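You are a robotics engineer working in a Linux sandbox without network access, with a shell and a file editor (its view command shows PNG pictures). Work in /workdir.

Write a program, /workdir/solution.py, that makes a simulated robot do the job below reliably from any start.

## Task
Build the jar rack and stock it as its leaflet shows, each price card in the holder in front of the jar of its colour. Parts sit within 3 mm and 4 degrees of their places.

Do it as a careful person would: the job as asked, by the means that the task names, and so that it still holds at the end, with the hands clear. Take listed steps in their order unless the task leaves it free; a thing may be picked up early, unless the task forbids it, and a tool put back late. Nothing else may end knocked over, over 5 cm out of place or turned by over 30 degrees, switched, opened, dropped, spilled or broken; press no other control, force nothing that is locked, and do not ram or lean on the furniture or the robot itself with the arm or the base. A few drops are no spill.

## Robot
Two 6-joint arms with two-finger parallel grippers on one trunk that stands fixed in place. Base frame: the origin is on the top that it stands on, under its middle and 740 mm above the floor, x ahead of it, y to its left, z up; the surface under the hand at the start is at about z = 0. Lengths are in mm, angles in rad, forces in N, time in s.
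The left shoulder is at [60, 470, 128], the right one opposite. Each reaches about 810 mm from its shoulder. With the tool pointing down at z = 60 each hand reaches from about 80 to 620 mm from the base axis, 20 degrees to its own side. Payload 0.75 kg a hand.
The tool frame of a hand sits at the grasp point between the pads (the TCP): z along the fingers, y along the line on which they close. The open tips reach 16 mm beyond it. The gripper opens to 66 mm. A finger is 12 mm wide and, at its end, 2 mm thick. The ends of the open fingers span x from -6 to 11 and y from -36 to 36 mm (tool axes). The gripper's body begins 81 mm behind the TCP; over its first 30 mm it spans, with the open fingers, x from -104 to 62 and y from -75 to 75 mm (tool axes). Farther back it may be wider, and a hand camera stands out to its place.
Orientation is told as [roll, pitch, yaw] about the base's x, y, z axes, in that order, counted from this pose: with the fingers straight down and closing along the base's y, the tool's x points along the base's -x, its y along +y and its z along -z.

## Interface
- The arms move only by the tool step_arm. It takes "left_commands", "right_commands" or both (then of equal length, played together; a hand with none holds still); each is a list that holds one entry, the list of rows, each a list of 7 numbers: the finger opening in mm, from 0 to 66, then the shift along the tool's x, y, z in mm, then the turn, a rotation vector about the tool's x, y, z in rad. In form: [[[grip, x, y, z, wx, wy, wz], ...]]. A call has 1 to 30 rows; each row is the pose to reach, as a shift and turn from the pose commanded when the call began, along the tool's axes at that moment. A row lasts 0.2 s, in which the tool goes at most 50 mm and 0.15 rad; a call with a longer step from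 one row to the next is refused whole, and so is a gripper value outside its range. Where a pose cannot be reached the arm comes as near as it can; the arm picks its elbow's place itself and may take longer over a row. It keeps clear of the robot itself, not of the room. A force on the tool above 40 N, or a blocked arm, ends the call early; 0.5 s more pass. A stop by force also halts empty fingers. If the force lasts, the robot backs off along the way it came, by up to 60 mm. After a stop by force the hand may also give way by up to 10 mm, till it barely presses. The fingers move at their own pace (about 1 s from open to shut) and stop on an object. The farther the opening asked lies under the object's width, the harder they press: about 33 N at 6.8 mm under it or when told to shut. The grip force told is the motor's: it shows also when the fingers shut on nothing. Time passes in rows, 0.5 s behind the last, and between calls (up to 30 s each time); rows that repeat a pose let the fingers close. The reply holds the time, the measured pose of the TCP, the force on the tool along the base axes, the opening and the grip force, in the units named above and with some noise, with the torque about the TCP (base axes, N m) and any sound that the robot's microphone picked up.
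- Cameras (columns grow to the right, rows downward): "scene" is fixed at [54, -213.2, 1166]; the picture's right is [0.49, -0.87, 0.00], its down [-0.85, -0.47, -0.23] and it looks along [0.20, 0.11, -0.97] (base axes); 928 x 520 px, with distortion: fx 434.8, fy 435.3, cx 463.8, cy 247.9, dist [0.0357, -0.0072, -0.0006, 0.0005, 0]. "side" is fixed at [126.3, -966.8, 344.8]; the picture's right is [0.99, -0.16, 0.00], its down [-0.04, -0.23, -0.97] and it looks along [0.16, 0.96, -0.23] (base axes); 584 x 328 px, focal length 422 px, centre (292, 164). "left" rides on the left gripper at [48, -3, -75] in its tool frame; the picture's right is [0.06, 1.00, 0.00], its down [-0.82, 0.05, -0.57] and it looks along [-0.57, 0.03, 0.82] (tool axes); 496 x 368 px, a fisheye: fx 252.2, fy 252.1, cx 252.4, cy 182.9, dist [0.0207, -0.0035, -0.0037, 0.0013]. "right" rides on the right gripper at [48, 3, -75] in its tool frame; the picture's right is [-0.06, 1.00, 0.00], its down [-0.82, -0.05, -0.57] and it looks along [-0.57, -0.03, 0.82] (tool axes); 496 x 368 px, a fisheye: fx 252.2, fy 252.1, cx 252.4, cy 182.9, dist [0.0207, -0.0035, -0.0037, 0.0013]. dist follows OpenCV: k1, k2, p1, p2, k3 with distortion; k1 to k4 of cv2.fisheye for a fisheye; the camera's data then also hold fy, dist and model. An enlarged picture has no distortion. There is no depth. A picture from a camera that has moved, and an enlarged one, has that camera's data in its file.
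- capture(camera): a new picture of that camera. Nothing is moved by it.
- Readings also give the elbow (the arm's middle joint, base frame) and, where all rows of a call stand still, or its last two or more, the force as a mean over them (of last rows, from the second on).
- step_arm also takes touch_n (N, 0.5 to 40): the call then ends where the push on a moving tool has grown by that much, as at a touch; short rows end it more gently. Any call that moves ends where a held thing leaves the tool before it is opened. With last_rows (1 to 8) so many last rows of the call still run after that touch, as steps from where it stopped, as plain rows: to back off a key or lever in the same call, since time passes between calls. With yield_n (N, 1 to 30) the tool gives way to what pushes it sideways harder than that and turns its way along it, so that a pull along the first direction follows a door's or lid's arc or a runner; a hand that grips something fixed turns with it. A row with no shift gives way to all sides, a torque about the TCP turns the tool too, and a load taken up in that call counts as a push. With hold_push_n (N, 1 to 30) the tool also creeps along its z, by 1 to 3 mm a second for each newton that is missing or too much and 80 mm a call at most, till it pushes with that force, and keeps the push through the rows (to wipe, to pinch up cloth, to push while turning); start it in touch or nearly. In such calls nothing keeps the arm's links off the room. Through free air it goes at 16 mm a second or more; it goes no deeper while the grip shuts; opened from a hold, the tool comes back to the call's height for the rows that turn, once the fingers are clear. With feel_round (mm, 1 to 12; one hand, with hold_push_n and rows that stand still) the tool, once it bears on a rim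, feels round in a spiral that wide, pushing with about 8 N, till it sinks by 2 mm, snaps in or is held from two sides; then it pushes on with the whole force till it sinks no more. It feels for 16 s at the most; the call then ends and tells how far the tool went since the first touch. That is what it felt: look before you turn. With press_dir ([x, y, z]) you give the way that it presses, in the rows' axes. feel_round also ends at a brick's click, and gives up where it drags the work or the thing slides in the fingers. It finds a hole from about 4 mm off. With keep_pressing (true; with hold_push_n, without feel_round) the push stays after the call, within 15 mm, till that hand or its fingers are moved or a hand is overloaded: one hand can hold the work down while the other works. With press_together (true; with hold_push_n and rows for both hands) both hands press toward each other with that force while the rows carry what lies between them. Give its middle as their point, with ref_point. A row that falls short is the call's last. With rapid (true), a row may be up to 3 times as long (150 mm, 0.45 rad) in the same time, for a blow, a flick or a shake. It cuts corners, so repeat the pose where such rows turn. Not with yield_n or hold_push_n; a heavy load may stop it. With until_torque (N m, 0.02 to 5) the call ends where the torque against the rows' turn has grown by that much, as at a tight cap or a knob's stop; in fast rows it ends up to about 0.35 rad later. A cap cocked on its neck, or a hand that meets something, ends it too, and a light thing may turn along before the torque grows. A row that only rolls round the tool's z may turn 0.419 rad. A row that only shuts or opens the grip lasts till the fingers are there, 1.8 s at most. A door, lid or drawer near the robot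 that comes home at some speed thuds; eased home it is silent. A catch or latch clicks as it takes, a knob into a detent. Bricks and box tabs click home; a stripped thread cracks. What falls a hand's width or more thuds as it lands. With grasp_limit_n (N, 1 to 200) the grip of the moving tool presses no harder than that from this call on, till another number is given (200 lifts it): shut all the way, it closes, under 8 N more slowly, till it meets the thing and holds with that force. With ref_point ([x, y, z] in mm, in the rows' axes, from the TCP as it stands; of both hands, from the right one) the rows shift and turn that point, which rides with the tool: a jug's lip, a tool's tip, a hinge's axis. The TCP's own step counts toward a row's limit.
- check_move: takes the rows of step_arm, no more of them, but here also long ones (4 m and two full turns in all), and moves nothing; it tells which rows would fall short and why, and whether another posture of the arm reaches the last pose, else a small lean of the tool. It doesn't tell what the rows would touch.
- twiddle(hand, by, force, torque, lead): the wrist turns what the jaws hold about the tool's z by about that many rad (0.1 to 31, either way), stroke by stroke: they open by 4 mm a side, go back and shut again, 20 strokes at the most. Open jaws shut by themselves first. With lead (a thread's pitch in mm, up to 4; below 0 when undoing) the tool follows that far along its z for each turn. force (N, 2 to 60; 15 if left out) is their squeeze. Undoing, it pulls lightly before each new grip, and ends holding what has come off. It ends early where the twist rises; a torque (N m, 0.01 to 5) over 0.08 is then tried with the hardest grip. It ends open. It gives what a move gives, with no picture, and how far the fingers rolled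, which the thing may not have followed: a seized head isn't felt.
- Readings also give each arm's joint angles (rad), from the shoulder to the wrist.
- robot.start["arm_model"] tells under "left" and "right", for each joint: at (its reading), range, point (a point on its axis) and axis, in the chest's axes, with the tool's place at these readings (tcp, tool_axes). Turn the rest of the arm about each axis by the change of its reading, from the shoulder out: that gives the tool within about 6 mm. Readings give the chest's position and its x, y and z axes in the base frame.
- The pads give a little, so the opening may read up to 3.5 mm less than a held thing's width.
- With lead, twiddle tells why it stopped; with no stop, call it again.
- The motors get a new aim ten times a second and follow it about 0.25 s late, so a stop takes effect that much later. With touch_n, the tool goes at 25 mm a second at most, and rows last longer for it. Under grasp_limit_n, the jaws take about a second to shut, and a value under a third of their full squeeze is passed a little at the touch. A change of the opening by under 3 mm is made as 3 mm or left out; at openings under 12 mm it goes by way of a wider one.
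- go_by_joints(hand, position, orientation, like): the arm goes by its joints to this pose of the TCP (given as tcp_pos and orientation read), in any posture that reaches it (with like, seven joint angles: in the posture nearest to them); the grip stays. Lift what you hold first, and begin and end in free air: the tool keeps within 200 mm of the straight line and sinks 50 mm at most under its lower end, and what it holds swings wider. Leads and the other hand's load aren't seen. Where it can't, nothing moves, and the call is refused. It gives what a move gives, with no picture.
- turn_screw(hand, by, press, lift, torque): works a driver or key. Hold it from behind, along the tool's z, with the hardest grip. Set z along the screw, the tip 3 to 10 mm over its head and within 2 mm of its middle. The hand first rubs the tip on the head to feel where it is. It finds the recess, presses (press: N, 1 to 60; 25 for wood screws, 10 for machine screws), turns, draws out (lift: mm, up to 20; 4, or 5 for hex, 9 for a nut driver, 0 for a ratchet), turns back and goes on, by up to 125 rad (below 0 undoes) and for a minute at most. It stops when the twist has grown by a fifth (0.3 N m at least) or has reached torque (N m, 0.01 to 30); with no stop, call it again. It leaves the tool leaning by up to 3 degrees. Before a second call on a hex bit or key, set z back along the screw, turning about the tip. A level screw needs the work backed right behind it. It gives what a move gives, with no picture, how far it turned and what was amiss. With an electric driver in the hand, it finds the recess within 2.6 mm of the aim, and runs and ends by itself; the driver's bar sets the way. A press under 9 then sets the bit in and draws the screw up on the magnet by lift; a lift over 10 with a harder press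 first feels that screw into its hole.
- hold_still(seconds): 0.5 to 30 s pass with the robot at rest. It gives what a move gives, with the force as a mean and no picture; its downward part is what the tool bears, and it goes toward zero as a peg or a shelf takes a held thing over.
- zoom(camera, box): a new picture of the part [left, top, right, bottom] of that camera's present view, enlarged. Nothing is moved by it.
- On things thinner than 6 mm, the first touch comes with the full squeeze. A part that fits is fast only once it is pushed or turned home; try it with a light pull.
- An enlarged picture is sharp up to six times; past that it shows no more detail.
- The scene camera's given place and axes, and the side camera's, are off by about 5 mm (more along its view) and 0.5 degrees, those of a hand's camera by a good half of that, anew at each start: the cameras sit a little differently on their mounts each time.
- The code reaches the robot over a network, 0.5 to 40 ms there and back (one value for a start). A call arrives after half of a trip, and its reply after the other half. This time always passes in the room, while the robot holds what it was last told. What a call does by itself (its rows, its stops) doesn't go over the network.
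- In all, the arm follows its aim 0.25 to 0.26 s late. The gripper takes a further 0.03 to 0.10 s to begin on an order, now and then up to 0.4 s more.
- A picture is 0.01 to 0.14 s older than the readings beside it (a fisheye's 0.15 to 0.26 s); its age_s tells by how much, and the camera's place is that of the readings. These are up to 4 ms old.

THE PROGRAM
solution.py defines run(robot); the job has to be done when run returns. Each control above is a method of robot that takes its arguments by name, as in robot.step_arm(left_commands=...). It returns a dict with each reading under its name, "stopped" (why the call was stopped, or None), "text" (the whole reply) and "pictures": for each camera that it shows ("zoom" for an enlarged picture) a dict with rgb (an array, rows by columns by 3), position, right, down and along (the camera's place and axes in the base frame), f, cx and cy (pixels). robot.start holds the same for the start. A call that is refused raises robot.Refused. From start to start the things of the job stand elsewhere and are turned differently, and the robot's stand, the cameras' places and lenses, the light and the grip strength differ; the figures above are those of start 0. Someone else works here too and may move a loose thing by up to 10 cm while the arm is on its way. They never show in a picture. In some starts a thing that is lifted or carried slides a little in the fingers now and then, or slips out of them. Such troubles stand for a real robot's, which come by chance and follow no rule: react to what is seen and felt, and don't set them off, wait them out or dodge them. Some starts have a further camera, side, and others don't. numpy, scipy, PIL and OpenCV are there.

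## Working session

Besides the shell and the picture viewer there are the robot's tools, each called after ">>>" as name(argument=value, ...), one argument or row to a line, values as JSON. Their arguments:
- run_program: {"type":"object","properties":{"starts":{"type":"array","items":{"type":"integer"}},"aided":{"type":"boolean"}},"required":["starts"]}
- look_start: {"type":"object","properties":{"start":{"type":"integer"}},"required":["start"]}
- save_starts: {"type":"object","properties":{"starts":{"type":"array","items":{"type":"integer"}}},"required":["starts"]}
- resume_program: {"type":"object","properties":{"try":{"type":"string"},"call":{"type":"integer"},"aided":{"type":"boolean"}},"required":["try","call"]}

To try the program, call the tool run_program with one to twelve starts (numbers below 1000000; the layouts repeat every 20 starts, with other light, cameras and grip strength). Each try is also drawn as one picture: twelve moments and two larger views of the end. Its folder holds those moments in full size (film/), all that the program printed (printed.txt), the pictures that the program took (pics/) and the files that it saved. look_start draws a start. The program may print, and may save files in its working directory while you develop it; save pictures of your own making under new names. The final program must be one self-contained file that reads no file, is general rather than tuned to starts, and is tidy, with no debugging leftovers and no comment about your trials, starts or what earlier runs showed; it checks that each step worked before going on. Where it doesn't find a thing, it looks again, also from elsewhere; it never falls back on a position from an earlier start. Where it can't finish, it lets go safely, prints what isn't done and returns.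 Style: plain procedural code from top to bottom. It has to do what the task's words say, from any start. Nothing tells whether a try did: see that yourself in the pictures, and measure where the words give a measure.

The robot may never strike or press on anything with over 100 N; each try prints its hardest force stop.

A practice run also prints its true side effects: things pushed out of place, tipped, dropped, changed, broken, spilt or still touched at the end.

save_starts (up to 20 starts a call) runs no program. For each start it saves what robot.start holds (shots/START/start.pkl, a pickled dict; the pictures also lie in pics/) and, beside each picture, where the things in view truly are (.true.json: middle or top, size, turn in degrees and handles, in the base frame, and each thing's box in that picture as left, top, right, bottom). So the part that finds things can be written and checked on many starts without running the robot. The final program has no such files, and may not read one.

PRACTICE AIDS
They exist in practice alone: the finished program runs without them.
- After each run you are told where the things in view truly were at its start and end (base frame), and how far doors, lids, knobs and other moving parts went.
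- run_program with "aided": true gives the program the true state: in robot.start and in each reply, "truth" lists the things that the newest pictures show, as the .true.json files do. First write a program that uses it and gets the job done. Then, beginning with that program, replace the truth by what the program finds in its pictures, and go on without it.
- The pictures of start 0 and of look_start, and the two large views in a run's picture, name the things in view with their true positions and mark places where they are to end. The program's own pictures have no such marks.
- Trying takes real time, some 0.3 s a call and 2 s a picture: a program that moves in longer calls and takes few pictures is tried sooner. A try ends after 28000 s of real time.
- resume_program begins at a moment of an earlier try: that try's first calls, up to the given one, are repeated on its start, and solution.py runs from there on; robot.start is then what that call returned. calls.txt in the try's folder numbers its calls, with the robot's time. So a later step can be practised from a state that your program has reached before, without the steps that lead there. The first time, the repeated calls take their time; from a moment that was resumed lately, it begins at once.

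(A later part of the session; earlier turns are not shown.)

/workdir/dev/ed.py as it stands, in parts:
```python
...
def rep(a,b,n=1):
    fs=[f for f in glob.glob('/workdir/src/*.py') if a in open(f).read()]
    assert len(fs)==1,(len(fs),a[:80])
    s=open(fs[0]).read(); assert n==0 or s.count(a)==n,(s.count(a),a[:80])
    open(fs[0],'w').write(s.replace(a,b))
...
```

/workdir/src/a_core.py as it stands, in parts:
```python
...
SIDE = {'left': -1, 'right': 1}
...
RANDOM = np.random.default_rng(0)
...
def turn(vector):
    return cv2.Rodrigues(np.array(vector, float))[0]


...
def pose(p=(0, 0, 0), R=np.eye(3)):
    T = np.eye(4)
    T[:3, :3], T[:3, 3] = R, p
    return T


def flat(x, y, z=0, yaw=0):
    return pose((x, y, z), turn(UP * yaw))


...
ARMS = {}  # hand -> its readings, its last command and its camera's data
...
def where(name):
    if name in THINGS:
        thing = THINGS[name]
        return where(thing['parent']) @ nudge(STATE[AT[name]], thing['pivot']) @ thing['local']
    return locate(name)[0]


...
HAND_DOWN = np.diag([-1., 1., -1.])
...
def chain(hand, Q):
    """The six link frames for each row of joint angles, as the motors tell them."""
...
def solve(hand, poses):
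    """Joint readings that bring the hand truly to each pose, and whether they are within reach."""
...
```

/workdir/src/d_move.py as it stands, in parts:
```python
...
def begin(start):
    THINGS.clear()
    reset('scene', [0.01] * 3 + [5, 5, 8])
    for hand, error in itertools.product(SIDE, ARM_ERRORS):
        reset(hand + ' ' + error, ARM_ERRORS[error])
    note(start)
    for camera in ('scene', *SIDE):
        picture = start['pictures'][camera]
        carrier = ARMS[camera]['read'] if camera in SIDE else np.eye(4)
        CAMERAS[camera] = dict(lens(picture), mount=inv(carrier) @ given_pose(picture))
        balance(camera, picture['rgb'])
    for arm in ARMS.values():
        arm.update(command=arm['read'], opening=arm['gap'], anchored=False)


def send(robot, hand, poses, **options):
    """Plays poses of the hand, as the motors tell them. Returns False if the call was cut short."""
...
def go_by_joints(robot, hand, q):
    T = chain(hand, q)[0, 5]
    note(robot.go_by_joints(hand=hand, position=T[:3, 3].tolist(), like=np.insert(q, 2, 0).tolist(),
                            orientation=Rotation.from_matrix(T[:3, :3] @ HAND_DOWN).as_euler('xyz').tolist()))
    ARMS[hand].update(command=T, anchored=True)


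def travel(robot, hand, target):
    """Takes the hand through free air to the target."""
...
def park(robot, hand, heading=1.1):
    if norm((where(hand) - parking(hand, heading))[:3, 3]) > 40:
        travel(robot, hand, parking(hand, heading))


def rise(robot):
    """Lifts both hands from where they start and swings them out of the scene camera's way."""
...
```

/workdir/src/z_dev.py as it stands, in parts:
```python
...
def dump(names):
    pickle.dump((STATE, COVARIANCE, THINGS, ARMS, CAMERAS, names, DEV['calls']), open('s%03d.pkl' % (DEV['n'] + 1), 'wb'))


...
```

```bash
cd /workdir; cat src/e_look.py src/f_job.py src/z_dev.py
```

```text
# ---------------------------------------------------------------- looking

ON_TABLE = np.array([0.002, 0.002, 0.04, 6, 6, 0.2])
ON_TABLE_DRIFT = np.array([0, 0, 0.01, 1.5, 1.5, 0])
SEATED = {'panel': (0.002, 0.008, 0.002, 0.25, 0.25, 0.15), 'shelf': (0.004, 0.002, 0.004, 0.6, 0.6, 0.2),
          'sign': (0.03, 0.002, 0.004, 0.7, 0.6, 0.3), 'card': (0.06, 0.01, 0.01, 0.5, 0.4, 0.2),
          'jar': (0.01, 0.01, 0.01, 0.9, 0.9, 0.2)}
FOOTPRINT = {'base': (['dark'], 290, 170, 18), 'shelf': (['white'], 280, 58, 8),
             'panel stand': (['wood', 'orange'], 120, 165, 15), 'sign stand': (['wood'], 140, 44, 15),
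             'card stand': (['wood', *UPPER_ROW, *LOWER_ROW], 205, 67, 12)}
FOOTPRINT.update({colour + ' jar': ([colour], 36, 36, 58) for colour in UPPER_ROW + LOWER_ROW})
CARD_PLACES = [flat(x, y, 8) @ nudge(np.array([-4 * DEG, 0, 0, 0, 0, 0])) for y in (-21, 21) for x in (-68, 0, 68)]


def family(name):
    return [name] + [member for child, thing in THINGS.items() if thing['parent'] == name for member in family(child)]


def carrier(name):
    """The thing on the table, or in a hand, that a thing rides on."""
    parent = THINGS[name]['parent']
    return carrier(parent) if parent in THINGS else name


def hull_of(*names):
    return np.vstack([apply(where(name), SHAPES[name]['hull']) for name in names])


def agreement(shares, names):
    share, count = np.array([shares.get(name, (0, 0)) for name in names]).T
    return share @ count / (count.sum() + 1e-9), count.sum()


def try_poses(view, name, poses, sigma):
    """Fits a thing from each of the poses and keeps the one that meets the picture best."""
    before, results = (STATE.copy(), COVARIANCE.copy(), dict(THINGS)), []
    for T in poses:
        put(name, None, T, sigma)
        covariance, shares = fit(view, family(name))
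        share, count = agreement(shares, family(name))
        results.append((share * count / (count + 3), STATE.copy(), covariance, dict(THINGS)))
        STATE[:], COVARIANCE[:] = before[:2]
    best = max(results, key=lambda result: result[0])
    log('find', name, *[float(result[0]) for result in results])  # dev
    THINGS.clear()
    THINGS.update(best[3] if best[0] > 0.38 else before[2])
    if best[0] > 0.38:
        STATE[:], COVARIANCE[:] = best[1:3]
    return best[0] > 0.38


def find_in(robot, view, name):
    """Looks for a thing that stands upright on the table, first in the view and then enlarged."""
    footprint = FOOTPRINT.get(name) or FOOTPRINT[kind(name)]
    for _, x, y, yaw in patches(view, family(name), *footprint):
        poses = [flat(x, y, 0, yaw), flat(x, y, 0, yaw + np.pi)]
        if name in ('sign stand', 'card stand') or kind(name) == 'jar':
            poses = [max(poses, key=lambda T: T[:3, 1] @ T[:3, 3])]
        around = apply(np.array(poses), SHAPES[name]['hull']).reshape(-1, 3)
        close = snap(robot, view['camera'], np.vstack([around, around + UP * (190 if name == 'panel stand' else 20)]))
        if try_poses(close, name, poses, ON_TABLE * [1, 1, kind(name) != 'jar', 1, 1, 1]):
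            return True
    return False


def survey(robot):
    """Finds every loose thing and stand in the scene camera, moving the arms aside as needed."""
    missing = ['base', 'panel stand', 'card stand', 'sign stand', 'shelf 1', 'shelf 2'] + list(FOOTPRINT)[5:]
    contents = {'panel stand': {'panel 1': flat(-35, 0, 10), 'panel 2': flat(35, 0, 10)}, 'sign stand': {'sign': flat(0, 0, 8)}}
    for heading in (1.1, 0.2, 1.9):
        for hand in SIDE if heading != 1.1 else ():
            park(robot, hand, heading)
        view = snap(robot, 'scene')
        for name in list(missing):
            put(name, None, flat(0, 0, -500), ON_TABLE)
            for part, local in contents.get(name, {}).items():
                put(part, name, local, 1.5 * np.array(SEATED[kind(part)]))
            if find_in(robot, view, name):
                missing.remove(name)
            else:
                for member in family(name):
                    del THINGS[member]
        if not missing:
            break
    return missing


def viewpoints(hand, target, nearest, farthest, count=400, others=None):
    """Reachable and free joint angles from which the hand's camera faces the target."""
    T = spin(2, RANDOM.uniform(0, 2 * np.pi, count)) @ spin(1, RANDOM.uniform(-1.0, 0.6, count))
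    T = T @ spin(0, RANDOM.normal(0, 0.3, count)) @ pose(R=HAND_DOWN)
    sight = CAMERAS[hand]['mount'][:3, 3] + RANDOM.uniform(nearest, farthest, (count, 1)) * [-0.45, 0, 0.89]
    T = shifted(T, target - np.einsum('nij,nj->ni', T[:, :3, :3], sight))
    Q, ok = solve(hand, T)
    Q = Q[ok & (np.minimum(Q - LOW, HIGH - Q).min(1) > 0.08)][:120]
    if len(Q):
        Q = Q[clearance(hand, Q, 66, scenery(), other=others or present_balls(OTHER[hand]), floor=70) > 35]
    return Q


def calibrate(robot, hand):
    """Learns an arm's errors from pictures of the things, taken in widely different postures."""
    names = sorted(THINGS, key=lambda name: norm(where(name)[:3, 3] - shoulder(hand) - [250, SIDE[hand] * 200, 0]))
    targets = [where(name)[:3, 3] for name in ('base', 'sign stand', names[0], names[4]) if name in THINGS]
    Q = np.vstack([viewpoints(hand, target, 300, 420) for target in targets])
    Q = Q[links(hand, Q)[:, 5, 2, 3] > 210]
    chosen = [Q[norm(Q - np.median(Q, 0), axis=1).argmin()]]
    for _ in range(6):
        chosen.append(Q[cdist(Q * [1, 1, 1, 1, 1, 0.5], np.array(chosen) * [1, 1, 1, 1, 1, 0.5]).min(1).argmax()])
    grip(robot, hand, 66)
    for i, q in enumerate(chosen[:1] + sorted(chosen[1:], key=lambda q: q[5])):
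        try:
            travel(robot, hand, links(hand, q)[0, 5])
        except Setback:
            continue
        picture = robot.capture(camera=hand)['pictures'][hand]
        if i == 0:
            balance(hand, picture['rgb'])
        absorb(make_view(hand, picture))
    park(robot, hand)


def read_cards(robot):
    """Tells which card stands in which place of their stand, by a picture from the front."""
    stand = where('card stand')
    hand = min(SIDE, key=lambda hand: norm(stand[:3, 3] - shoulder(hand)))
    Q = viewpoints(hand, stand[:3, 3], 200, 300, 1500)
    sights = apply(inv(stand), (links(hand, Q)[:, 5] @ CAMERAS[hand]['mount'])[:, :3, 3])
    travel(robot, hand, links(hand, Q[norm(sights - [0, -170, 180], axis=1).argmin()])[0, 5])
    view = snap(robot, hand, np.vstack([hull_of('card stand'), hull_of('card stand') + UP * 30]))
    absorb(view, ['card stand'])
    face = np.array([(x, -0.8, z) for x in np.arange(-21, 22, 3) for z in (26, 29, 32)])
    uv = project(view, apply(where('card stand') @ np.array(CARD_PLACES), face))
    chromas, colours = chroma(cv2.remap(view['image'], np.float32(uv), None, cv2.INTER_LINEAR)), UPPER_ROW + LOWER_ROW
    match = np.array([likeness(chromas, MATERIALS.index(colour)).mean(1) for colour in colours])
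    for i, place in enumerate(max(itertools.permutations(range(6)), key=lambda order: match[range(6), order].sum())):
        log('card', colours[i], place, match[i, place])  # dev
        if match[i, place] > 0.15:
            put(colours[i] + ' card', 'card stand', CARD_PLACES[place], SEATED['card'])
    absorb(view, family('card stand'))


def spread_rows(name, reference):
    """How the corners of a thing move with the filter's state, seen from the reference."""
    (T, J), (frame, reference_J) = locate(name), locate(reference)
    low, high = SHAPES[name]['bounds']
    corners = apply(T, np.array(list(itertools.product(*zip(low, high * [1, 1, 0.3])))))
    return np.vstack([np.c_[np.cross(corner, frame[:3, :3].T), frame[:3, :3].T] for corner in corners]) @ (J - reference_J)


def doubt(rows, covariance):
    return np.sqrt(np.einsum('ij,jk,ik->i', rows, covariance, rows, optimize=True).reshape(-1, 3).mean(0)) * [1, 1, 0.6]


def best_viewpoint(hand, name, reference, others):
    """The joint angles from which a picture would tell most about a thing's place on the reference."""
    arm, rows, L = ARMS[hand], spread_rows(name, reference), root(COVARIANCE)
    names = list({name, *(family(reference) if reference in THINGS else ())})
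    target, present, results = hull_of(name).mean(0), dict(arm), []
    for q in [arm['q'], *viewpoints(hand, target, 170, 480, 800, others)[:24]]:
        arm.update(q=q, read=chain(hand, q)[0, 5], gap=66)
        T, J = locate_camera(hand)
        view = dict(CAMERAS[hand], T=T)
        view.update({key: 2 * view[key] for key in ('f', 'fy', 'cx', 'cy', 'size')})
        edges = outline(view, names, 10)
        G = edge_rows(edges, names, J) @ L
        weights = edge_weights(edges) * np.where(edges['sides'][0] == edges['sides'][1], 0.15, 0.6)
        left = norm(doubt(rows @ L, inv(G.T * weights @ G + np.eye(len(L)))))
        results.append((left * (1 if results else 0.8), len(results), q))
    arm.update(present)
    return min(results)[2]


def look_at(robot, camera, name, around=25):
    """Takes a picture of a thing and its surroundings, if the camera can see enough of it."""
    view = dict(CAMERAS[camera], T=locate_camera(camera)[0])
    view.update({key: 4 * view[key] for key in ('f', 'fy', 'cx', 'cy', 'size')})
    points = outline(view, [name], 4)['point']
    if len(points) < 4:
        return {}
    corners = around * np.array(list(itertools.product((-1, 1), (-1, 1), (-1.5, 0.3))))
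    return absorb(snap(robot, camera, (points[:, None] + corners).reshape(-1, 3), 4))


def inspect(robot, name, reference, within, helper=None, others=None):
    """Looks at a thing until its place on the reference is known well enough, if need be from
    a new viewpoint of the helping hand. Returns the share of its edges that were met, and their number."""
    seen = [look_at(robot, camera, name).get(name, (0, 0)) for camera in (*SIDE, 'scene')]
    for _ in range(2 if helper else 0):
        if doubt(spread_rows(name, reference), COVARIANCE).max() < within:
            break
        q = best_viewpoint(helper, name, reference, others)
        if norm(q - ARMS[helper]['q']) < 1e-6:
            break
        try:
            travel(robot, helper, links(helper, q)[0, 5])
        except Setback:
            continue
        if ARMS[helper]['opening'] < 66:
            grip(robot, helper, 66)
        seen += [look_at(robot, camera, name).get(name, (0, 0)) for camera in (helper, 'scene')]
    log('inspect', name, np.round(seen, 1).tolist(), doubt(spread_rows(name, reference), COVARIANCE))  # dev
    return agreement(dict(enumerate(seen)), range(len(seen)))


# ---------------------------------------------------------------- taking and seating

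GRIPPED = np.array([0.004, 0.03, 0.004, 1.5, 0.3, 1.5])
SLIDING = np.array([0.005, 0.07, 0.005, 2.5, 0.1, 2.5])


def sweep(hand, poses):
    """The balls of an arm at each of the poses, as one set."""
    middles, radii = arm_balls(links(hand, solve(hand, poses)[0]), ARMS[hand]['gap'], load_of(hand))
    return middles.reshape(-1, 3), np.tile(np.maximum(radii, 7), len(middles))


def make_way(robot, hand, poses):
    """Parks the other hand if it is near where this one has to go."""
    other, (middles, radii) = OTHER[hand], sweep(hand, poses)
    if not held_by(other) and apart(middles[None], radii, *present_balls(other))[0] < 30:
        park(robot, other)


def approach(robot, hand, poses):
    make_way(robot, hand, poses)
    try:
        travel(robot, hand, poses[0])
    except Setback:
        if held_by(OTHER[hand]):
            raise
        park(robot, OTHER[hand])
        travel(robot, hand, poses[0])


def clamp(hand, name):
    """Makes a part ride on the hand, lined up with the pads that have shut on it."""
    local = inv(where(hand)) @ where(name)
    if kind(name) == 'jar':
        across = np.cross(local[:3, 2], np.cross([0, 1, 0], local[:3, 2]))
    else:
        across = local[:3, np.abs(local[1, :3]).argmax()]
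    local = nudge(np.r_[np.cross(across * np.sign(across[1]), [0, 1, 0]), 0, 0, 0]) @ local
    local[1, 3] = 0
    put(name, hand, local, GRIPPED * ([8, 1, 1, 1, 1, 1] if kind(name) in STANDS_ALONE else 1))


def close_on(robot, hand, name, hold):
    """Brings the open hand round a part, checking twice that it is still there, and shuts it."""
    grip(robot, hand, OPENING[kind(name)])
    approach(robot, hand, where(name) @ hold @ np.array([BACK_OFF, np.eye(4)]))
    for back in (45, 22):
        glide(robot, hand, where(name) @ hold @ pose((0, 0, -back)), 2, 2)
        if THINGS[carrier(name)]['parent'] is None:
            loosen(carrier(name), ON_TABLE_DRIFT * [1, 1, kind(name) != 'jar', 1, 1, 1])
        share, count = inspect(robot, name, hand, 1.0)
        if share < 0.4 and count > 3:
            raise Setback('the %s is not where it was' % name)
    glide(robot, hand, where(name) @ hold @ pose((0, 0, -5)), 1.5, 2, 5)
    glide(robot, hand, where(name) @ hold, 1.0, 3, 3)
    log('at grip', name, turn_of(inv(where(name) @ hold) @ where(hand)) / DEG, (inv(where(name) @ hold) @ where(hand))[:3, 3])  # dev
    grip(robot, hand, 0)
    if not -4 < ARMS[hand]['gap'] - WIDTH[kind(name)] < 2.5:
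        gap = ARMS[hand]['gap']
        let_go(robot, hand, OPENING[kind(name)])
        raise Setback('the fingers shut to %.0f mm on the %s' % (gap, name))
    clamp(hand, name)


def let_go(robot, hand, opening):
    grip(robot, hand, opening)
    start = where(hand)
    for back in (10, 25, 45):
        glide(robot, hand, start @ pose((0, 0, -back)), 1, 1, 6)


def check_load(hand, name):
    if ARMS[hand]['gap'] < WIDTH[kind(name)] - 4:
        raise Setback('the %s has slipped out of the fingers' % name)


def take(robot, hand, name, hold):
    close_on(robot, hand, name, hold)
    start = where(hand)
    for height in (8, 22, LIFT[kind(name)]):
        glide(robot, hand, shifted(start, UP * height), 1, 1, 3 + height / 8)
    check_load(hand, name)


def pass_on(robot, giver, name, seat):
    """Passes a part from hand to hand in the air."""
    given, taker = inv(where(name)) @ where(giver), OTHER[giver]
    total, _, taken, T = plan_pass(name, giver, given[None], np.zeros(1), seat)
    if not np.isfinite(total):
        raise Setback('no way to pass the %s to the other hand' % name)
    approach(robot, giver, (T @ given)[None])
    loosen(name, SLIDING)
    inspect(robot, name, giver, 0.8, taker)
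    close_on(robot, taker, name, taken)
    let_go(robot, giver, OPENING[kind(name)])
    check_load(taker, name)


def lower(robot, hand, name, seat):
    """Lowers a hovering part into its seat, feeling round for the way in where it bears on a rim.
    Returns how far it stays above its seat."""
    goal = stations(name, seat)[2] @ inv(where(name)) @ where(hand)
    arm = ARMS[hand]

    def height():
        return (where(hand) - goal)[2, 3]

    def slack():
        return (arm['command'] - arm['read'])[:3, 3]

    free = slack()

    def descend(aside):
        while height() > -3 and (free - slack())[2] < 6.5:
            shift, turned = miss(hand, shifted(goal, aside + UP * height()))
            touching = (free - slack())[2] > 3 or height() < DEPTH[kind(name)] - 2
            if not push(robot, hand, shift * [0.7, 0.7, 0] * (not touching) - UP * 2.5, 0.5 * turned * (not touching), 1.5):
                return
            log('  down %.1f' % height(), (inv(seat) @ where(name))[:2, 3], free - slack())  # dev

    descend(np.zeros(3))
    axes = seat[:3, :3] * {'panel': (1, 1, 0), 'shelf': (1, 0, 0), 'sign': (1, 0, 0), 'card': (1, 1, 0), 'jar': (1, 1, 0)}[kind(name)]
    for k in range(16):
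        if height() < 2.5:
            break
        rim = height()
        aim = axes @ [(-1) ** k, (-1) ** (k // 2) * 0.7, 0] * (1.2 + 0.3 * k)
        for _ in range(10):
            way = (aim - (where(hand) - goal)[:3, 3]) * [1, 1, 0]
            if norm(way) < 0.7 or (slack() - free) @ way / norm(way) > 8 or height() < rim - 2:
                break
            push(robot, hand, way / norm(way) * 1.3 + UP * np.clip((free - slack())[2] - 6, -1, 1))
            log('  feel %.1f' % height(), (inv(seat) @ where(name))[:2, 3], free - slack())  # dev
        if height() < rim - 2:
            push(robot, hand, (free - slack()) * [0.7, 0.7, 0])
            descend(aim)
    left = height()
    push(robot, hand, (free - slack()) * 0.7)
    return left


def set_down(robot, hand, name, parent, local):
    """Carries a held part to a place on the base or the table, lowers it there and lets go."""
    k, helper = kind(name), OTHER[hand]

    def hand_stations():
        return stations(name, where(parent) @ local) @ inv(where(name)) @ where(hand)

    approach(robot, hand, hand_stations())
    check_load(hand, name)
    loosen(name, SLIDING)
    for station in (0, 1):
        glide(robot, hand, hand_stations()[station], 2, 2, 6)
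        if parent:
            loosen(parent, ON_TABLE_DRIFT * (1 if station == 0 else 0.2))
        way = hand_stations()
        share, count = inspect(robot, name, parent, (1.2, 0.5)[station], helper, sweep(hand, np.r_[way, way[2:] @ BACK_OFF]))
        if share < 0.35:
            raise Setback('the %s is not where it should be in the hand' % name)
    glide(robot, hand, hand_stations()[1], 0.7, 4, 3)
    left = lower(robot, hand, name, where(parent) @ local)
    log('lowered', name, left)  # dev
    if left > 4:
        glide(robot, hand, hand_stations()[0], 3, 2, 5)
        raise Setback('the %s does not go into its place' % name)
    put(name, parent, local, (0.04, 0.04, 0.03 * (k != 'jar'), 2, 2, 3) if parent else ON_TABLE * [1, 1, k != 'jar', 0.5, 0.5, 1])
    let_go(robot, hand, OPENING[k])


def deliver(robot, name, local):
    """Brings a part from wherever it is to its seat on the base, and checks that it sits there."""
    for _ in range(6):
        seat, hand = where('base') @ local, THINGS[name]['parent']
        if hand not in SIDE:
            cost, hand, hold = plan_take(name, seat)
            log('plan', name, cost, hand)  # dev
            if not np.isfinite(cost):
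                raise Setback('the %s is out of reach' % name)
            take(robot, hand, name, hold)
        hold = inv(where(name)) @ where(hand)
        cost, turned = seat_cost(hand, name, seat, hold[None])
        if np.isfinite(cost[0]):
            set_down(robot, hand, name, 'base', inv(where('base')) @ turned[0])
            break
        spot = plan_rest(name, hand, hold, seat) if kind(name) in STANDS_ALONE else None
        if spot is not None:
            set_down(robot, hand, name, None, spot)
        else:
            pass_on(robot, hand, name, seat)
    share, count = inspect(robot, name, 'base', 0.8, OTHER[hand])
    off = STATE[AT[name]]
    log('seated', name, share, count, off[:3] / DEG, off[3:])  # dev
    if share < 0.4 or np.abs(off[3:]).max() > 2.5:
        raise Setback('the %s does not sit in its place' % name)
    put(name, 'base', THINGS[name]['local'], SEATED[kind(name)])


def run(robot):
    if not resume(robot):  # dev
        begin(robot.start)
        rise(robot)
        log('missing', survey(robot))
        for hand in SIDE:
            calibrate(robot, hand)
        read_cards(robot)
    for names, local in itertools.chain(*SEATS):
        if any(THINGS[name]['parent'] == 'base' and norm((THINGS[name]['local'] - local)[:3, 3]) < 1 for name in names):
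            continue
        checkpoint(robot)  # dev
        name = min((name for name in names if THINGS[name]['parent'] != 'base'),
                   key=lambda name: norm((where(name) - where('base'))[:3, 3]))
        deliver(robot, name, local)


# ---- dev only
import time, pickle, os, traceback
np.set_printoptions(linewidth=200, suppress=True, precision=1)
DEV = dict(t0=time.time(), n=0, calls=0, file=None, pics=True)


def log(*a):
    text = '%4d %4.0f ' % (DEV['calls'], time.time() - DEV['t0']) + ' '.join('%.2f' % x if isinstance(x, float) else str(x) for x in a)
    print(text, file=DEV['file'], flush=True)


def trace(view, shares):
    DEV['n'] += 1
    log('   pic', DEV['n'], view['camera'], 'f%.0f' % view['f'], ' '.join('%s %.2f/%.0f' % (k.replace('stand', 'st').replace(' ', ''), *v) for k, v in shares.items() if v[1] > 3))
    if DEV['pics']:
        im = view['image'][:, :, ::-1]
        im = np.ascontiguousarray(np.clip(im * (240 / max(120, np.percentile(im, 99.5))), 0, 255).astype('uint8'))
        if 'edges' in view:
            for u, m in zip(view['edges']['uv'], view['met']):
                cv2.circle(im, np.round(u).astype(int).tolist(), 1, (0, 255, 0) if m > 0.3 else (0, 0, 255), -1)
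        cv2.imwrite('v%03d.jpg' % DEV['n'], im)


def dump(names):
    pickle.dump((STATE, COVARIANCE, THINGS, ARMS, CAMERAS, names, DEV['calls']), open('s%03d.pkl' % (DEV['n'] + 1), 'wb'))


def trace_move(hand, reply, count):
    head = reply['text'].split('time_s')[0].strip()
    extra = [l for l in reply['text'].split('\n') if not l.startswith(('left_', 'right_', 'time_s', 'chest')) and 'joints allow' not in l]
    if reply['stopped'] or extra:
        log('   move', hand, count, reply['stopped'], extra)


class Counted:
    def __init__(self, robot):
        self.robot, self.start, self.Refused = robot, robot.start, robot.Refused

    def __getattr__(self, key):
        def call(**kw):
            DEV['calls'] += 1
            return getattr(self.robot, key)(**kw)
        return call


def checkpoint(robot):
    reply = note(robot.hold_still(seconds=0.5))
    pickle.dump((STATE, COVARIANCE, THINGS, ARMS, CAMERAS, DEV['calls'], DEV['n']), open('ck%04d.pkl' % DEV['calls'], 'wb'))
    log('CHECKPOINT')


def resume(robot):
    if not RESUME:
        return False
    a, b, c, d, e, DEV['calls'], DEV['n'] = pickle.loads(RESUME)
    STATE[:], COVARIANCE[:] = a, b
    THINGS.update(c), ARMS.update(d), CAMERAS.update(e)
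    return True


RESUME = None
real_run = run


def run(robot):
    DEV['file'] = open('log.txt', 'w')
    try:
        real_run(Counted(robot))
    except Exception:
        log(traceback.format_exc())
        print(traceback.format_exc()[-600:])
    pickle.dump((STATE, COVARIANCE, THINGS, ARMS, CAMERAS), open('end.pkl', 'wb'))
    log('END')
```

```bash
cd /workdir; cat solution.py | tail -40; cat dev/build.py dev/common.py dev/ed.py dev/jid.py dev/rp.py dev/feas.py dev/mont.py; ls runs; ls runs/009_start6 | head -30
```

```text
    if not send(robot, hand, shifted(poses, sag + fading * ((arm['command'] - arm['read'])[:3, 3] - sag))):
        raise Setback('the %s hand was stopped on its way' % hand)


def parking(hand, heading=1.1):
    angle = -SIDE[hand] * heading
    return flat(*shoulder(hand)[:2], 0, angle) @ pose((270, 0, 290), HAND_DOWN)


def park(robot, hand, heading=1.1):
    if norm((where(hand) - parking(hand, heading))[:3, 3]) > 40:
        travel(robot, hand, parking(hand, heading))


def rise(robot):
    """Lifts both hands from where they start and swings them out of the scene camera's way."""
    for hand in SIDE:
        T = ARMS[hand]['read']
        inward = (shoulder(hand) - T[:3, 3]) * [1, 1, 0]
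        push(robot, hand, UP * max(0, 340 - T[2, 3]) + inward * max(0, 1 - 430 / norm(inward)), step=25)
    for hand in SIDE:
        q = solve(hand, shifted(parking(hand), UP * 30))[0][0]
        go_by_joints(robot, hand, q)
import pickle
LOG=[]
def trace_move(hand,reply,count): LOG.append((hand,solve(hand,ARMS[hand]['command'])[0][0],solve(hand,ARMS[hand]['read'])[0][0],np.r_[reply[hand+'_wrist_torque'],reply[hand+'_contact_force']],reply['time_s'],TAG[0]))
TAG=[0]
def run(robot):
    begin(robot.start); rise(robot)
    for hand in SIDE:
        s=SIDE[hand]
        for k,(r,z,tilt) in enumerate(((250,260,0),(420,260,0),(540,260,0.2),(650,260,0.6))):
            T=flat(60,-470*s,0,s*0.75)@pose((r,0,z),turn((0,-tilt,0))@turn((0,0,0.5))@HAND_DOWN)
            TAG[0]=-1; travel(robot,hand,T); q=solve(hand,T)[0][0]; go_by_joints(robot,hand,q); TAG[0]=k
            d=np.zeros(6); v=RANDOM.choice([-1,1],6)
            for i in range(36):
                v=np.where((RANDOM.random(6)<0.12)|(d*v>0.04),-v,v); d=d+v*RANDOM.uniform(0.003,0.012,6)*[.5,1,1,1,1,1]
                send(robot,hand,chain(hand,q+d)[:,5])
        TAG[0]=-1; park(robot,hand)
    pickle.dump(LOG,open('log.pkl','wb'))
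import sys,glob
s=''.join(open(f).read() for f in sorted(glob.glob('/workdir/src/[a-z]_*.py')))
if len(sys.argv)>1:
    import base64,zlib
    s=s.replace('RESUME = None','import base64, zlib\nRESUME = zlib.decompress(base64.b64decode(%r))'%base64.b64encode(zlib.compress(open(sys.argv[1],'rb').read())))
open('/workdir/solution.py','w').write(s)
import sys,time,glob,json,pickle,os
sys.path.insert(0,'/workdir/dev')
from mont import mont
for f in sorted(glob.glob('/workdir/src/[a-z]_*.py')): exec(compile(open(f).read(),f,'exec'))
np.set_printoptions(linewidth=200,suppress=True,precision=2)
_s=open('/workdir/dev/feas.py').read(); exec(_s[_s.index('def truth'):_s.index('if __name__')])
import glob
def rep(a,b,n=1):
    fs=[f for f in glob.glob('/workdir/src/*.py') if a in open(f).read()]
    assert len(fs)==1,(len(fs),a[:80])
    s=open(fs[0]).read(); assert n==0 or s.count(a)==n,(s.count(a),a[:80])
    open(fs[0],'w').write(s.replace(a,b))
def fun(name,new):
    """replace a top-level function"""
    import re
    for f in glob.glob('/workdir/src/[a-y]_*.py'):
        s=open(f).read(); m=re.search(r'^def %s\(.*?(?=^\S|\Z)'%name,s.replace('\n\n\n','\n\n\n'),re.S|re.M) if ('\ndef %s('%name) in s else None
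        if m:
            i=s.index('\ndef %s('%name)+1; j=s.find('\n\n\n',i); j=len(s)-1 if j<0 else j
            open(f,'w').write(s[:i]+new.strip('\n')+s[j:] if new else s[:i-2]+s[j+1:]); return
    raise KeyError(name)
from rp import *
for run in sorted(glob.glob('/workdir/runs/010_*')):
    L=pickle.load(open(run+'/log.pkl','rb'))
    for h in SIDE:
        for k in range(4):
            R=[l for l in L if l[0]==h and l[5]==k]; C,Q,W=(np.array([l[i] for l in R]) for i in(1,2,3))
            tau=[]
            for q,w in zip(Q,W):
                F=chain(h,q)[0]; p=F[5,:3,3]
                tau.append([(F[i,:3,a]*(SIDE[h] if a==2 else 1))@(w[:3]+np.cross((p-F[i,:3,3])/1000,w[3:])) for i,a in enumerate(AXES)])
            tau=np.array(tau); e=(C-Q)*1000; dq=np.diff(Q,axis=0)*1000
            up=[np.median(e[1:,j][dq[:,j]>2.5]) for j in range(6)]; dn=[np.median(e[1:,j][dq[:,j]<-2.5]) for j in range(6)]
            up,dn=np.array(up),np.array(dn)
            sd=[np.sqrt(np.mean(np.r_[e[1:,j][dq[:,j]>2.5]-up[j],e[1:,j][dq[:,j]<-2.5]-dn[j]]**2)) for j in range(6)]
            fit=np.array([np.polyfit(e[:,j],tau[:,j],1) for j in range(6)])
            print(run[-3:],h[0],k,'mid',((up+dn)/2).round(0),'d',((up-dn)/2).round(0),'sd',np.round(sd,0),'k',(fit[:,0]*1000).round(0),'zero',(-fit[:,1]/fit[:,0]).round(0))
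from common import *
def log(*a): print(*a)
def trace(*a): pass
def dump(*a): pass
def load_pic(run,i):
    f=glob.glob(f'/workdir/runs/{run}/pics/%03d_*.png'%i)[0]; p=json.load(open(f[:-3]+'json')) if os.path.exists(f[:-3]+'json') else {}
    return p,cv2.imread(f)[:,:,::-1]
def load_state(f):
    a=pickle.load(open('/workdir/runs/'+f,'rb')); STATE[:],COVARIANCE[:]=a[:2]
    for d,s in zip((THINGS,ARMS,CAMERAS),a[2:5]): d.clear(); d.update(s)
    return a
def overlay(view,z=1,crop=False):
    im=view['image'][:,:,::-1]; im=np.ascontiguousarray(np.clip(im*(240/max(120,np.percentile(im,99.5))),0,255).astype('uint8'))
    im=cv2.resize(im,None,fx=z,fy=z,interpolation=cv2.INTER_CUBIC)
    if 'edges' in view:
        U=(view['edges']['uv']+.5)*z-.5
        for u,m in zip(U,view['met']): cv2.circle(im,np.round(u).astype(int).tolist(),1,(0,255,0) if m>0.3 else (0,0,255),-1)
        if crop and len(U):
            a=(U.min(0)-25).clip(0).astype(int); b=(U.max(0)+25).astype(int); im=im[a[1]:b[1],a[0]:b[0]]
    return im
import sys,time,glob,json
exec(open('/workdir/src/a_core.py').read()+open('/workdir/src/c_plan.py').read())
np.set_printoptions(linewidth=200,suppress=True,precision=1)
def truth(start):
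    T={}
    for f in sorted(glob.glob(f'/workdir/shots/{start}/pics/*.true.json')):
        for t in json.load(open(f))['things']: T[(t['name'],tuple(t['centre']))]=t
    out={}
    for t in T.values():
        n=t['name']; w=n.split()
        k='base' if 'base' in n else 'panel' if 'panel' in n else 'shelf' if 'shelf' in n else 'sign' if 'sign' in n else w[0]+(' jar' if 'jar' in n else ' card')
        if k in('panel','shelf'): k+=' 2' if k+' 1' in out else ' 1'
        out[k]=flat(*t['centre'][:2],t['foot_top_z'][0],t['yaw']*DEG)
    mid=lambda a,b:pose((out[a][:3,3]+out[b][:3,3])/2*[1,1,0],out[a][:3,:3])
    out['panel stand']=mid('panel 1','panel 2'); out['sign stand']=mid('sign','sign'); out['card stand']=mid('pink card','purple card')
    out['blue card']=out['card stand']@flat(-68,21,8)
    return out
if __name__=='__main__':
  print({k:len(v[0]) for k,v in GRIPS.items()},{k:len(S['hull']) for k,S in SHAPES.items()})
  for s in range(20):
    THINGS.clear(); t0=time.time()
    for n,T in truth(s).items(): put(n,None,T,[1]*6)
    line=''; used=set()
    for step in SEATS:
        for names,local in step:
            seat=where('base')@local; res=[]
            for n in names:
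                if n in used: continue
                G,c=GRIPS[kind(n)]
                tk={h:take_cost(h,n,where(n),G) if n in THINGS else np.zeros(len(G)) for h in SIDE}; st={h:seat_cost(h,n,seat,G)[0] for h in SIDE}
                res.append((min((c+tk[h]+st[h]).min() for h in SIDE),min((c+tk[h]).min()+(c+st[OTHER[h]]).min() for h in SIDE),min((c+tk[h]).min() for h in SIDE),n))
            d,ho,tk,n=min(res)
            used.add(n); put(n,'base',local,[1]*6)
            line+=' %s%s'%(kind(n)[:2],'%.0f'%d if d<8 else '[%.0f/%.0f/%.0f]'%(d,ho,tk))
    print(s,line,'%.0fs'%(time.time()-t0),flush=True)
import sys,cv2,pickle,numpy as np,os
def load(f):
    if f.endswith('.pkl'): return np.ascontiguousarray(pickle.load(open(f,'rb'))['rgb'][:,:,::-1])
    return cv2.imread(f)
def mont(ims,cols,out='/workdir/pics/a.png',names=None,scale=1,gain=True):
    h=max(i.shape[0] for i in ims); w=max(i.shape[1] for i in ims)
    rows=(len(ims)+cols-1)//cols
    M=np.zeros((rows*h,cols*w,3),'uint8')
    for k,i in enumerate(ims):
        if gain: i=np.clip(i*(240/max(120,np.percentile(i,99.5))),0,255).astype('uint8')
        i=i.copy()
        if names: cv2.putText(i,names[k],(4,14),0,0.5,(0,255,255),1)
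        M[k//cols*h:k//cols*h+i.shape[0],k%cols*w:k%cols*w+i.shape[1]]=i
    if scale!=1: M=cv2.resize(M,None,fx=scale,fy=scale,interpolation=cv2.INTER_AREA if scale<1 else cv2.INTER_CUBIC)
    cv2.imwrite(out,M)
if __name__=='__main__':
    cols=int(sys.argv[1]); fs=sys.argv[2:]
    mont([load(f) for f in fs],cols,names=[os.path.basename(f) for f in fs],scale=float(os.environ.get('S',1)),out=os.environ.get('O','/workdir/pics/a.png'))
002_start1
003_start1
004_start1
005_start0
005_start7
006_start0
007_start0
007_start7
008_start6
009_start2
009_start6
010_start2
010_start21
010_start43
calls.txt
ck0057.pkl
end.pkl
film
film.png
log.txt
pics
printed.txt
s001.pkl
s002.pkl
s003.pkl
s004.pkl
s005.pkl
s006.pkl
s007.pkl
s008.pkl
s009.pkl
s010.pkl
s011.pkl
s012.pkl
s013.pkl
s014.pkl
s015.pkl
s016.pkl
s017.pkl
s018.pkl
s019.pkl
s020.pkl
s021.pkl
s022.pkl
```

View /workdir/start0/pics/000_scene.png

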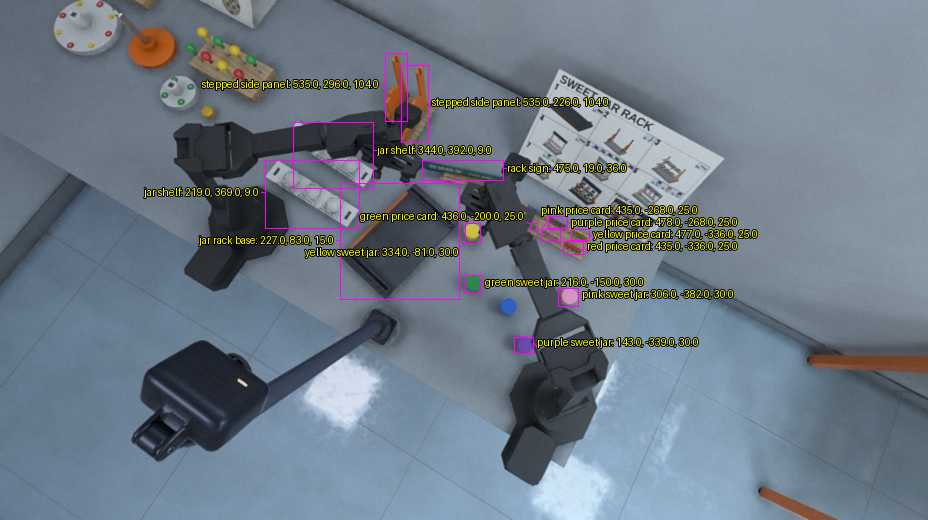

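```bash
cd /workdir; PYTHONPATH=/workdir/dev python3 - <<'E'
from ed import *
rep("opening=arm['gap'], anchored=False)","opening=min(arm['gap'], 66), anchored=False)")
E
cat src/a_core.py src/b_see.py src/c_plan.py src/d_move.py > solution.py; cat >> solution.py <<'E'
import pickle, traceback
LOG=[]
def trace_move(hand,reply,count): LOG.append((hand,solve(hand,ARMS[hand]['command'])[0][0],solve(hand,ARMS[hand]['read'])[0][0],np.r_[reply[hand+'_wrist_torque'],reply[hand+'_contact_force']],reply['time_s'],TAG[0]))
TAG=[0]
def run(robot):
    begin(robot.start); rise(robot)
    for hand in SIDE:
        s=SIDE[hand]
        for k,(r,z,tilt) in enumerate(((250,260,0),(420,260,0),(520,230,0.2),(620,230,0.7))):
          try:
            T=flat(60,-470*s,0,s*0.85)@pose((r,0,z),turn((0,-tilt,0))@turn((0,0,0.5))@HAND_DOWN)
            TAG[0]=-1; travel(robot,hand,T); q=solve(hand,T)[0][0]; go_by_joints(robot,hand,q); TAG[0]=k
            d=np.zeros(6); v=RANDOM.choice([-1,1],6)
            for i in range(40):
                v=np.where((RANDOM.random(6)<0.12)|(d*v>0.04),-v,v); d=d+v*RANDOM.uniform(0.003,0.012,6)*[.5,1,1,1,1,1]
                send(robot,hand,chain(hand,q+d)[:,5])
          except Exception as e: print(hand,k,e)
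        TAG[0]=-1; park(robot,hand)
    pickle.dump(LOG,open('log.pkl','wb'))
E
```

```text
(no output)
```

>>> run_program(
  starts=[2,21,43],
)

```text
start 2: the program crashed; ended at 340 s after 343 calls; force stops 0; side effects: none; picture: runs/011_start2/film.png
truly, at the start (base frame, mm): jar rack base middle [245.0, -20.0, 15.0], turned 157.0 degrees; stepped side panel middle [526.0, 247.0, 104.0], turned -97.0 degrees; stepped side panel middle [517.0, 178.0, 104.0], turned -97.0 degrees; jar shelf middle [326.0, 360.0, 9.0], turned 83.0 degrees; jar shelf middle [581.0, 339.0, 9.0], turned -3.0 degrees; rack sign middle [472.0, -17.0, 36.0], turned -80.0 degrees; red sweet jar middle [320.0, -335.0, 30.0], turned -95.0 degrees; red price card middle [419.0, -382.0, 25.0], turned -100.0 degrees; yellow sweet jar middle [198.0, -248.0, 30.0], turned -125.0 degrees; yellow price card middle [461.0, -389.0, 25.0], turned -100.0 degrees; green sweet jar middle [307.0, -202.0, 30.0], turned -110.0 degrees; green price card middle [442.0, -248.0, 25.0], turned -100.0 degrees; purple sweet jar middle [235.0, -433.0, 30.0], turned -71.0 degrees; purple price card middle [473.0, -322.0, 25.0], turned -100.0 degrees; pink sweet jar middle [312.0, -416.0, 30.0], turned -145.0 degrees; pink price card middle [430.0, -315.0, 25.0], turned -100.0 degrees
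truly, at the end (base frame, mm): jar rack base middle [245.0, -20.0, 15.0], turned 157.0 degrees; stepped side panel middle [526.0, 247.0, 104.0], turned -97.0 degrees; stepped side panel middle [517.0, 178.0, 104.0], turned -97.0 degrees; jar shelf middle [326.0, 360.0, 9.0], turned 83.0 degrees; jar shelf middle [581.0, 339.0, 9.0], turned -3.0 degrees; rack sign middle [472.0, -17.0, 36.0], turned -80.0 degrees; red sweet jar middle [320.0, -335.0, 30.0], turned -95.0 degrees; red price card middle [419.0, -382.0, 25.0], turned -100.0 degrees; yellow sweet jar middle [198.0, -248.0, 30.0], turned -125.0 degrees; yellow price card middle [461.0, -389.0, 25.0], turned -100.0 degrees; green sweet jar middle [307.0, -202.0, 30.0], turned -110.0 degrees; green price card middle [442.0, -248.0, 25.0], turned -100.0 degrees; purple sweet jar middle [235.0, -433.0, 30.0], turned -71.0 degrees; purple price card middle [473.0, -322.0, 25.0], turned -100.0 degrees; pink sweet jar middle [312.0, -416.0, 30.0], turned -145.0 degrees; pink price card middle [430.0, -315.0, 25.0], turned -100.0 degrees
Traceback (most recent call last):
  File "solution.py", line 1058, in run
    TAG[0]=-1; park(robot,hand)
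               ~~~~^^^^^^^^^^^^
  File "solution.py", line 1029, in park
    travel(robot, hand, parking(hand, heading))
    ~~~~~~^^^^^^^^^^^^^^^^^^^^^^^^^^^^^^^^^^^^^
  File "solution.py", line 1019, in travel
    raise Setback('the %s hand was stopped on its way' % hand)
<run_path>.Setback: the right hand was stopped on its way

start 21: the program crashed; ended at 347 s after 343 calls; force stops 0; side effects: none; picture: runs/011_start21/film.png
truly, at the start (base frame, mm): jar rack base middle [257.0, -76.0, 15.0], turned -174.0 degrees; stepped side panel middle [542.0, 226.0, 104.0], turned -120.0 degrees; stepped side panel middle [506.0, 165.0, 104.0], turned -120.0 degrees; jar shelf middle [133.0, 295.0, 9.0], turned 162.0 degrees; jar shelf middle [346.0, 224.0, 9.0], turned -95.0 degrees; rack sign middle [489.0, -82.0, 36.0], turned -103.0 degrees; red sweet jar middle [338.0, -371.0, 30.0], turned -147.0 degrees; red price card middle [462.0, -433.0, 25.0], turned -83.0 degrees; yellow sweet jar middle [152.0, -269.0, 30.0], turned -115.0 degrees; yellow price card middle [504.0, -428.0, 25.0], turned -83.0 degrees; green sweet jar middle [242.0, -255.0, 30.0], turned -108.0 degrees; green price card middle [446.0, -298.0, 25.0], turned -83.0 degrees; purple sweet jar middle [198.0, -459.0, 30.0], turned -178.0 degrees; purple price card middle [496.0, -360.0, 25.0], turned -83.0 degrees; pink sweet jar middle [326.0, -481.0, 30.0], turned -121.0 degrees; pink price card middle [454.0, -365.0, 25.0], turned -83.0 degrees
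truly, at the end (base frame, mm): jar rack base middle [257.0, -76.0, 15.0], turned -174.0 degrees; stepped side panel middle [542.0, 226.0, 104.0], turned -120.0 degrees; stepped side panel middle [506.0, 165.0, 104.0], turned -120.0 degrees; jar shelf middle [133.0, 295.0, 9.0], turned 162.0 degrees; jar shelf middle [346.0, 224.0, 9.0], turned -95.0 degrees; rack sign middle [489.0, -82.0, 36.0], turned -103.0 degrees; red sweet jar middle [338.0, -371.0, 30.0], turned -147.0 degrees; red price card middle [462.0, -433.0, 25.0], turned -83.0 degrees; yellow sweet jar middle [152.0, -269.0, 30.0], turned -115.0 degrees; yellow price card middle [504.0, -428.0, 25.0], turned -83.0 degrees; green sweet jar middle [242.0, -255.0, 30.0], turned -108.0 degrees; green price card middle [446.0, -298.0, 25.0], turned -83.0 degrees; purple sweet jar middle [198.0, -459.0, 30.0], turned -178.0 degrees; purple price card middle [496.0, -360.0, 25.0], turned -83.0 degrees; pink sweet jar middle [326.0, -481.0, 30.0], turned -121.0 degrees; pink price card middle [454.0, -365.0, 25.0], turned -83.0 degrees
Traceback (most recent call last):
  File "solution.py", line 1058, in run
    TAG[0]=-1; park(robot,hand)
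               ~~~~^^^^^^^^^^^^
  File "solution.py", line 1029, in park
    travel(robot, hand, parking(hand, heading))
    ~~~~~~^^^^^^^^^^^^^^^^^^^^^^^^^^^^^^^^^^^^^
  File "solution.py", line 1019, in travel
    raise Setback('the %s hand was stopped on its way' % hand)
<run_path>.Setback: the right hand was stopped on its way

start 43: the program crashed; ended at 348 s after 343 calls; force stops 0; side effects: none; picture: runs/011_start43/film.png
truly, at the start (base frame, mm): jar rack base middle [238.0, -156.0, 15.0], turned -170.0 degrees; stepped side panel middle [558.0, 171.0, 104.0], turned -81.0 degrees; stepped side panel middle [569.0, 102.0, 104.0], turned -81.0 degrees; jar shelf middle [126.0, 232.0, 9.0], turned 61.0 degrees; jar shelf middle [401.0, 187.0, 9.0], turned -91.0 degrees; rack sign middle [482.0, -116.0, 36.0], turned -96.0 degrees; red sweet jar middle [309.0, -404.0, 30.0], turned -89.0 degrees; red price card middle [404.0, -488.0, 25.0], turned -90.0 degrees; yellow sweet jar middle [176.0, -347.0, 30.0], turned -92.0 degrees; yellow price card middle [447.0, -488.0, 25.0], turned -90.0 degrees; green sweet jar middle [320.0, -334.0, 30.0], turned 94.0 degrees; green price card middle [403.0, -352.0, 25.0], turned -90.0 degrees; purple sweet jar middle [262.0, -528.0, 30.0], turned 34.0 degrees; purple price card middle [446.0, -420.0, 25.0], turned -90.0 degrees; pink sweet jar middle [342.0, -507.0, 30.0], turned -75.0 degrees; pink price card middle [403.0, -420.0, 25.0], turned -90.0 degrees
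truly, at the end (base frame, mm): jar rack base middle [238.0, -156.0, 15.0], turned -170.0 degrees; stepped side panel middle [558.0, 171.0, 104.0], turned -81.0 degrees; stepped side panel middle [569.0, 102.0, 104.0], turned -81.0 degrees; jar shelf middle [126.0, 232.0, 9.0], turned 61.0 degrees; jar shelf middle [401.0, 187.0, 9.0], turned -91.0 degrees; rack sign middle [482.0, -116.0, 36.0], turned -96.0 degrees; red sweet jar middle [309.0, -404.0, 30.0], turned -89.0 degrees; red price card middle [404.0, -488.0, 25.0], turned -90.0 degrees; yellow sweet jar middle [176.0, -347.0, 30.0], turned -92.0 degrees; yellow price card middle [447.0, -488.0, 25.0], turned -90.0 degrees; green sweet jar middle [320.0, -334.0, 30.0], turned 94.0 degrees; green price card middle [403.0, -352.0, 25.0], turned -90.0 degrees; purple sweet jar middle [262.0, -528.0, 30.0], turned 34.0 degrees; purple price card middle [446.0, -420.0, 25.0], turned -90.0 degrees; pink sweet jar middle [342.0, -507.0, 30.0], turned -75.0 degrees; pink price card middle [403.0, -420.0, 25.0], turned -90.0 degrees
Traceback (most recent call last):
  File "solution.py", line 1058, in run
    TAG[0]=-1; park(robot,hand)
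               ~~~~^^^^^^^^^^^^
  File "solution.py", line 1029, in park
    travel(robot, hand, parking(hand, heading))
    ~~~~~~^^^^^^^^^^^^^^^^^^^^^^^^^^^^^^^^^^^^^
  File "solution.py", line 1019, in travel
    raise Setback('the %s hand was stopped on its way' % hand)
<run_path>.Setback: the right hand was stopped on its way
```

```bash
cd /workdir; tail -5 runs/011_start2/calls.txt | cut -c1-400; cat runs/011_start2/printed.txt | head; ls runs/011_start2
```

```text
339 335.5 s step_arm
340 336.4 s step_arm
341 337.3 s step_arm
342 338.2 s step_arm
343 339.7 s step_arm
Traceback (most recent call last):
  File "solution.py", line 1058, in run
    TAG[0]=-1; park(robot,hand)
               ~~~~^^^^^^^^^^^^
  File "solution.py", line 1029, in park
    travel(robot, hand, parking(hand, heading))
calls.txt
film
film.png
pics
printed.txt
solution.py
```

View /workdir/runs/011_start2/film.png

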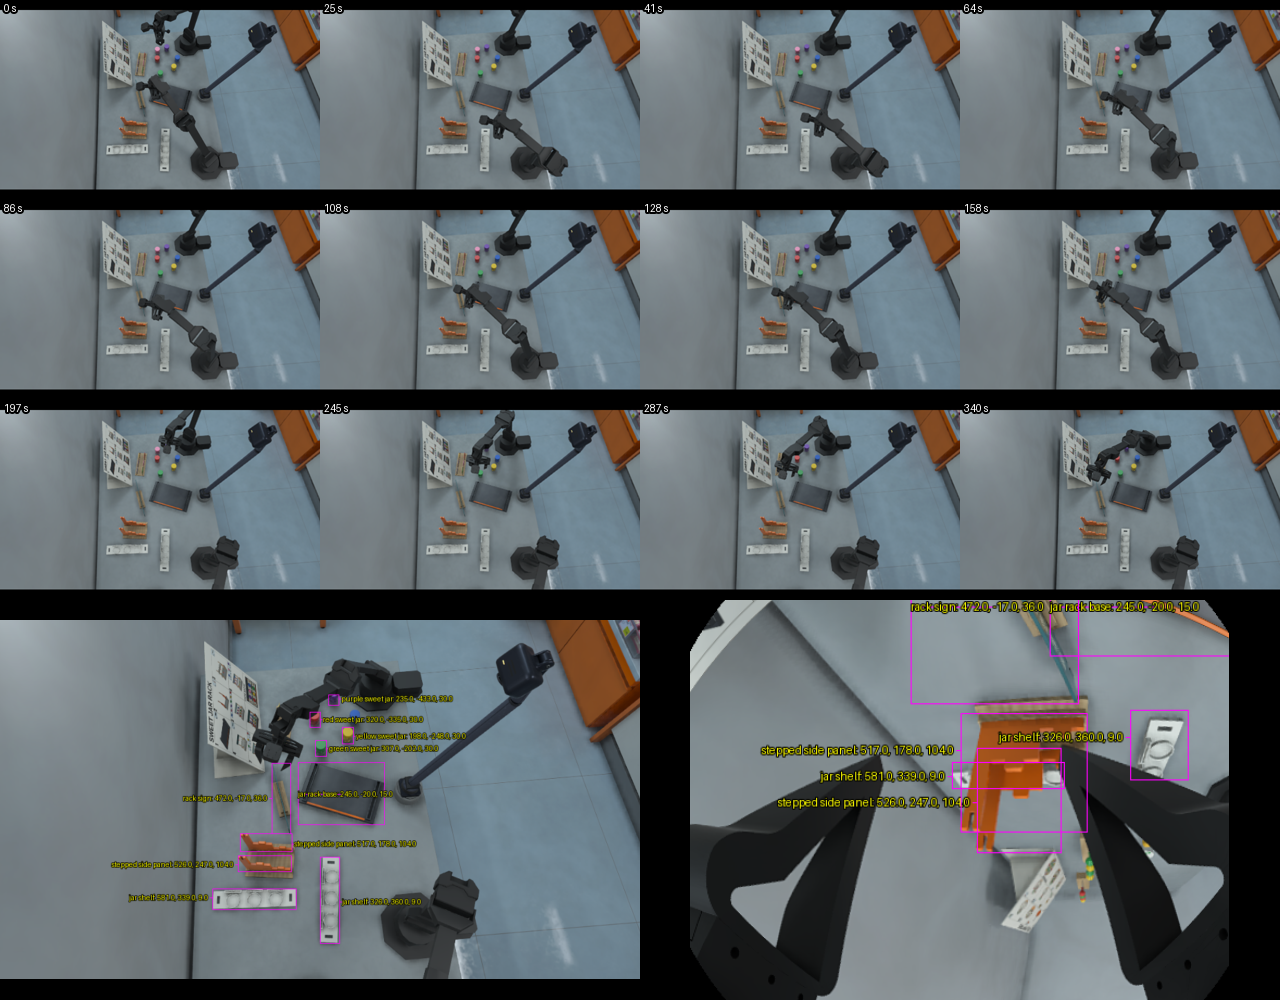

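```bash
cd /workdir; python3 - <<'E'
s=open('solution.py').read()
s=s.replace("        TAG[0]=-1; park(robot,hand)\n    pickle.dump(LOG,open('log.pkl','wb'))","""        pickle.dump(LOG,open('log.pkl','wb'))
        try:
            TAG[0]=-1; park(robot,hand)
        except Setback: print(LOG[-1],LOG[-2],TEXT[0])""")
s=s.replace("def trace_move(hand,reply,count): LOG","TEXT=[0]\ndef trace_move(hand,reply,count): TEXT[0]=reply['text']; LOG")
open('solution.py','w').write(s)
E
sed -i 's/010_/012_/' dev/jid.py
```

```text
(no output)
```

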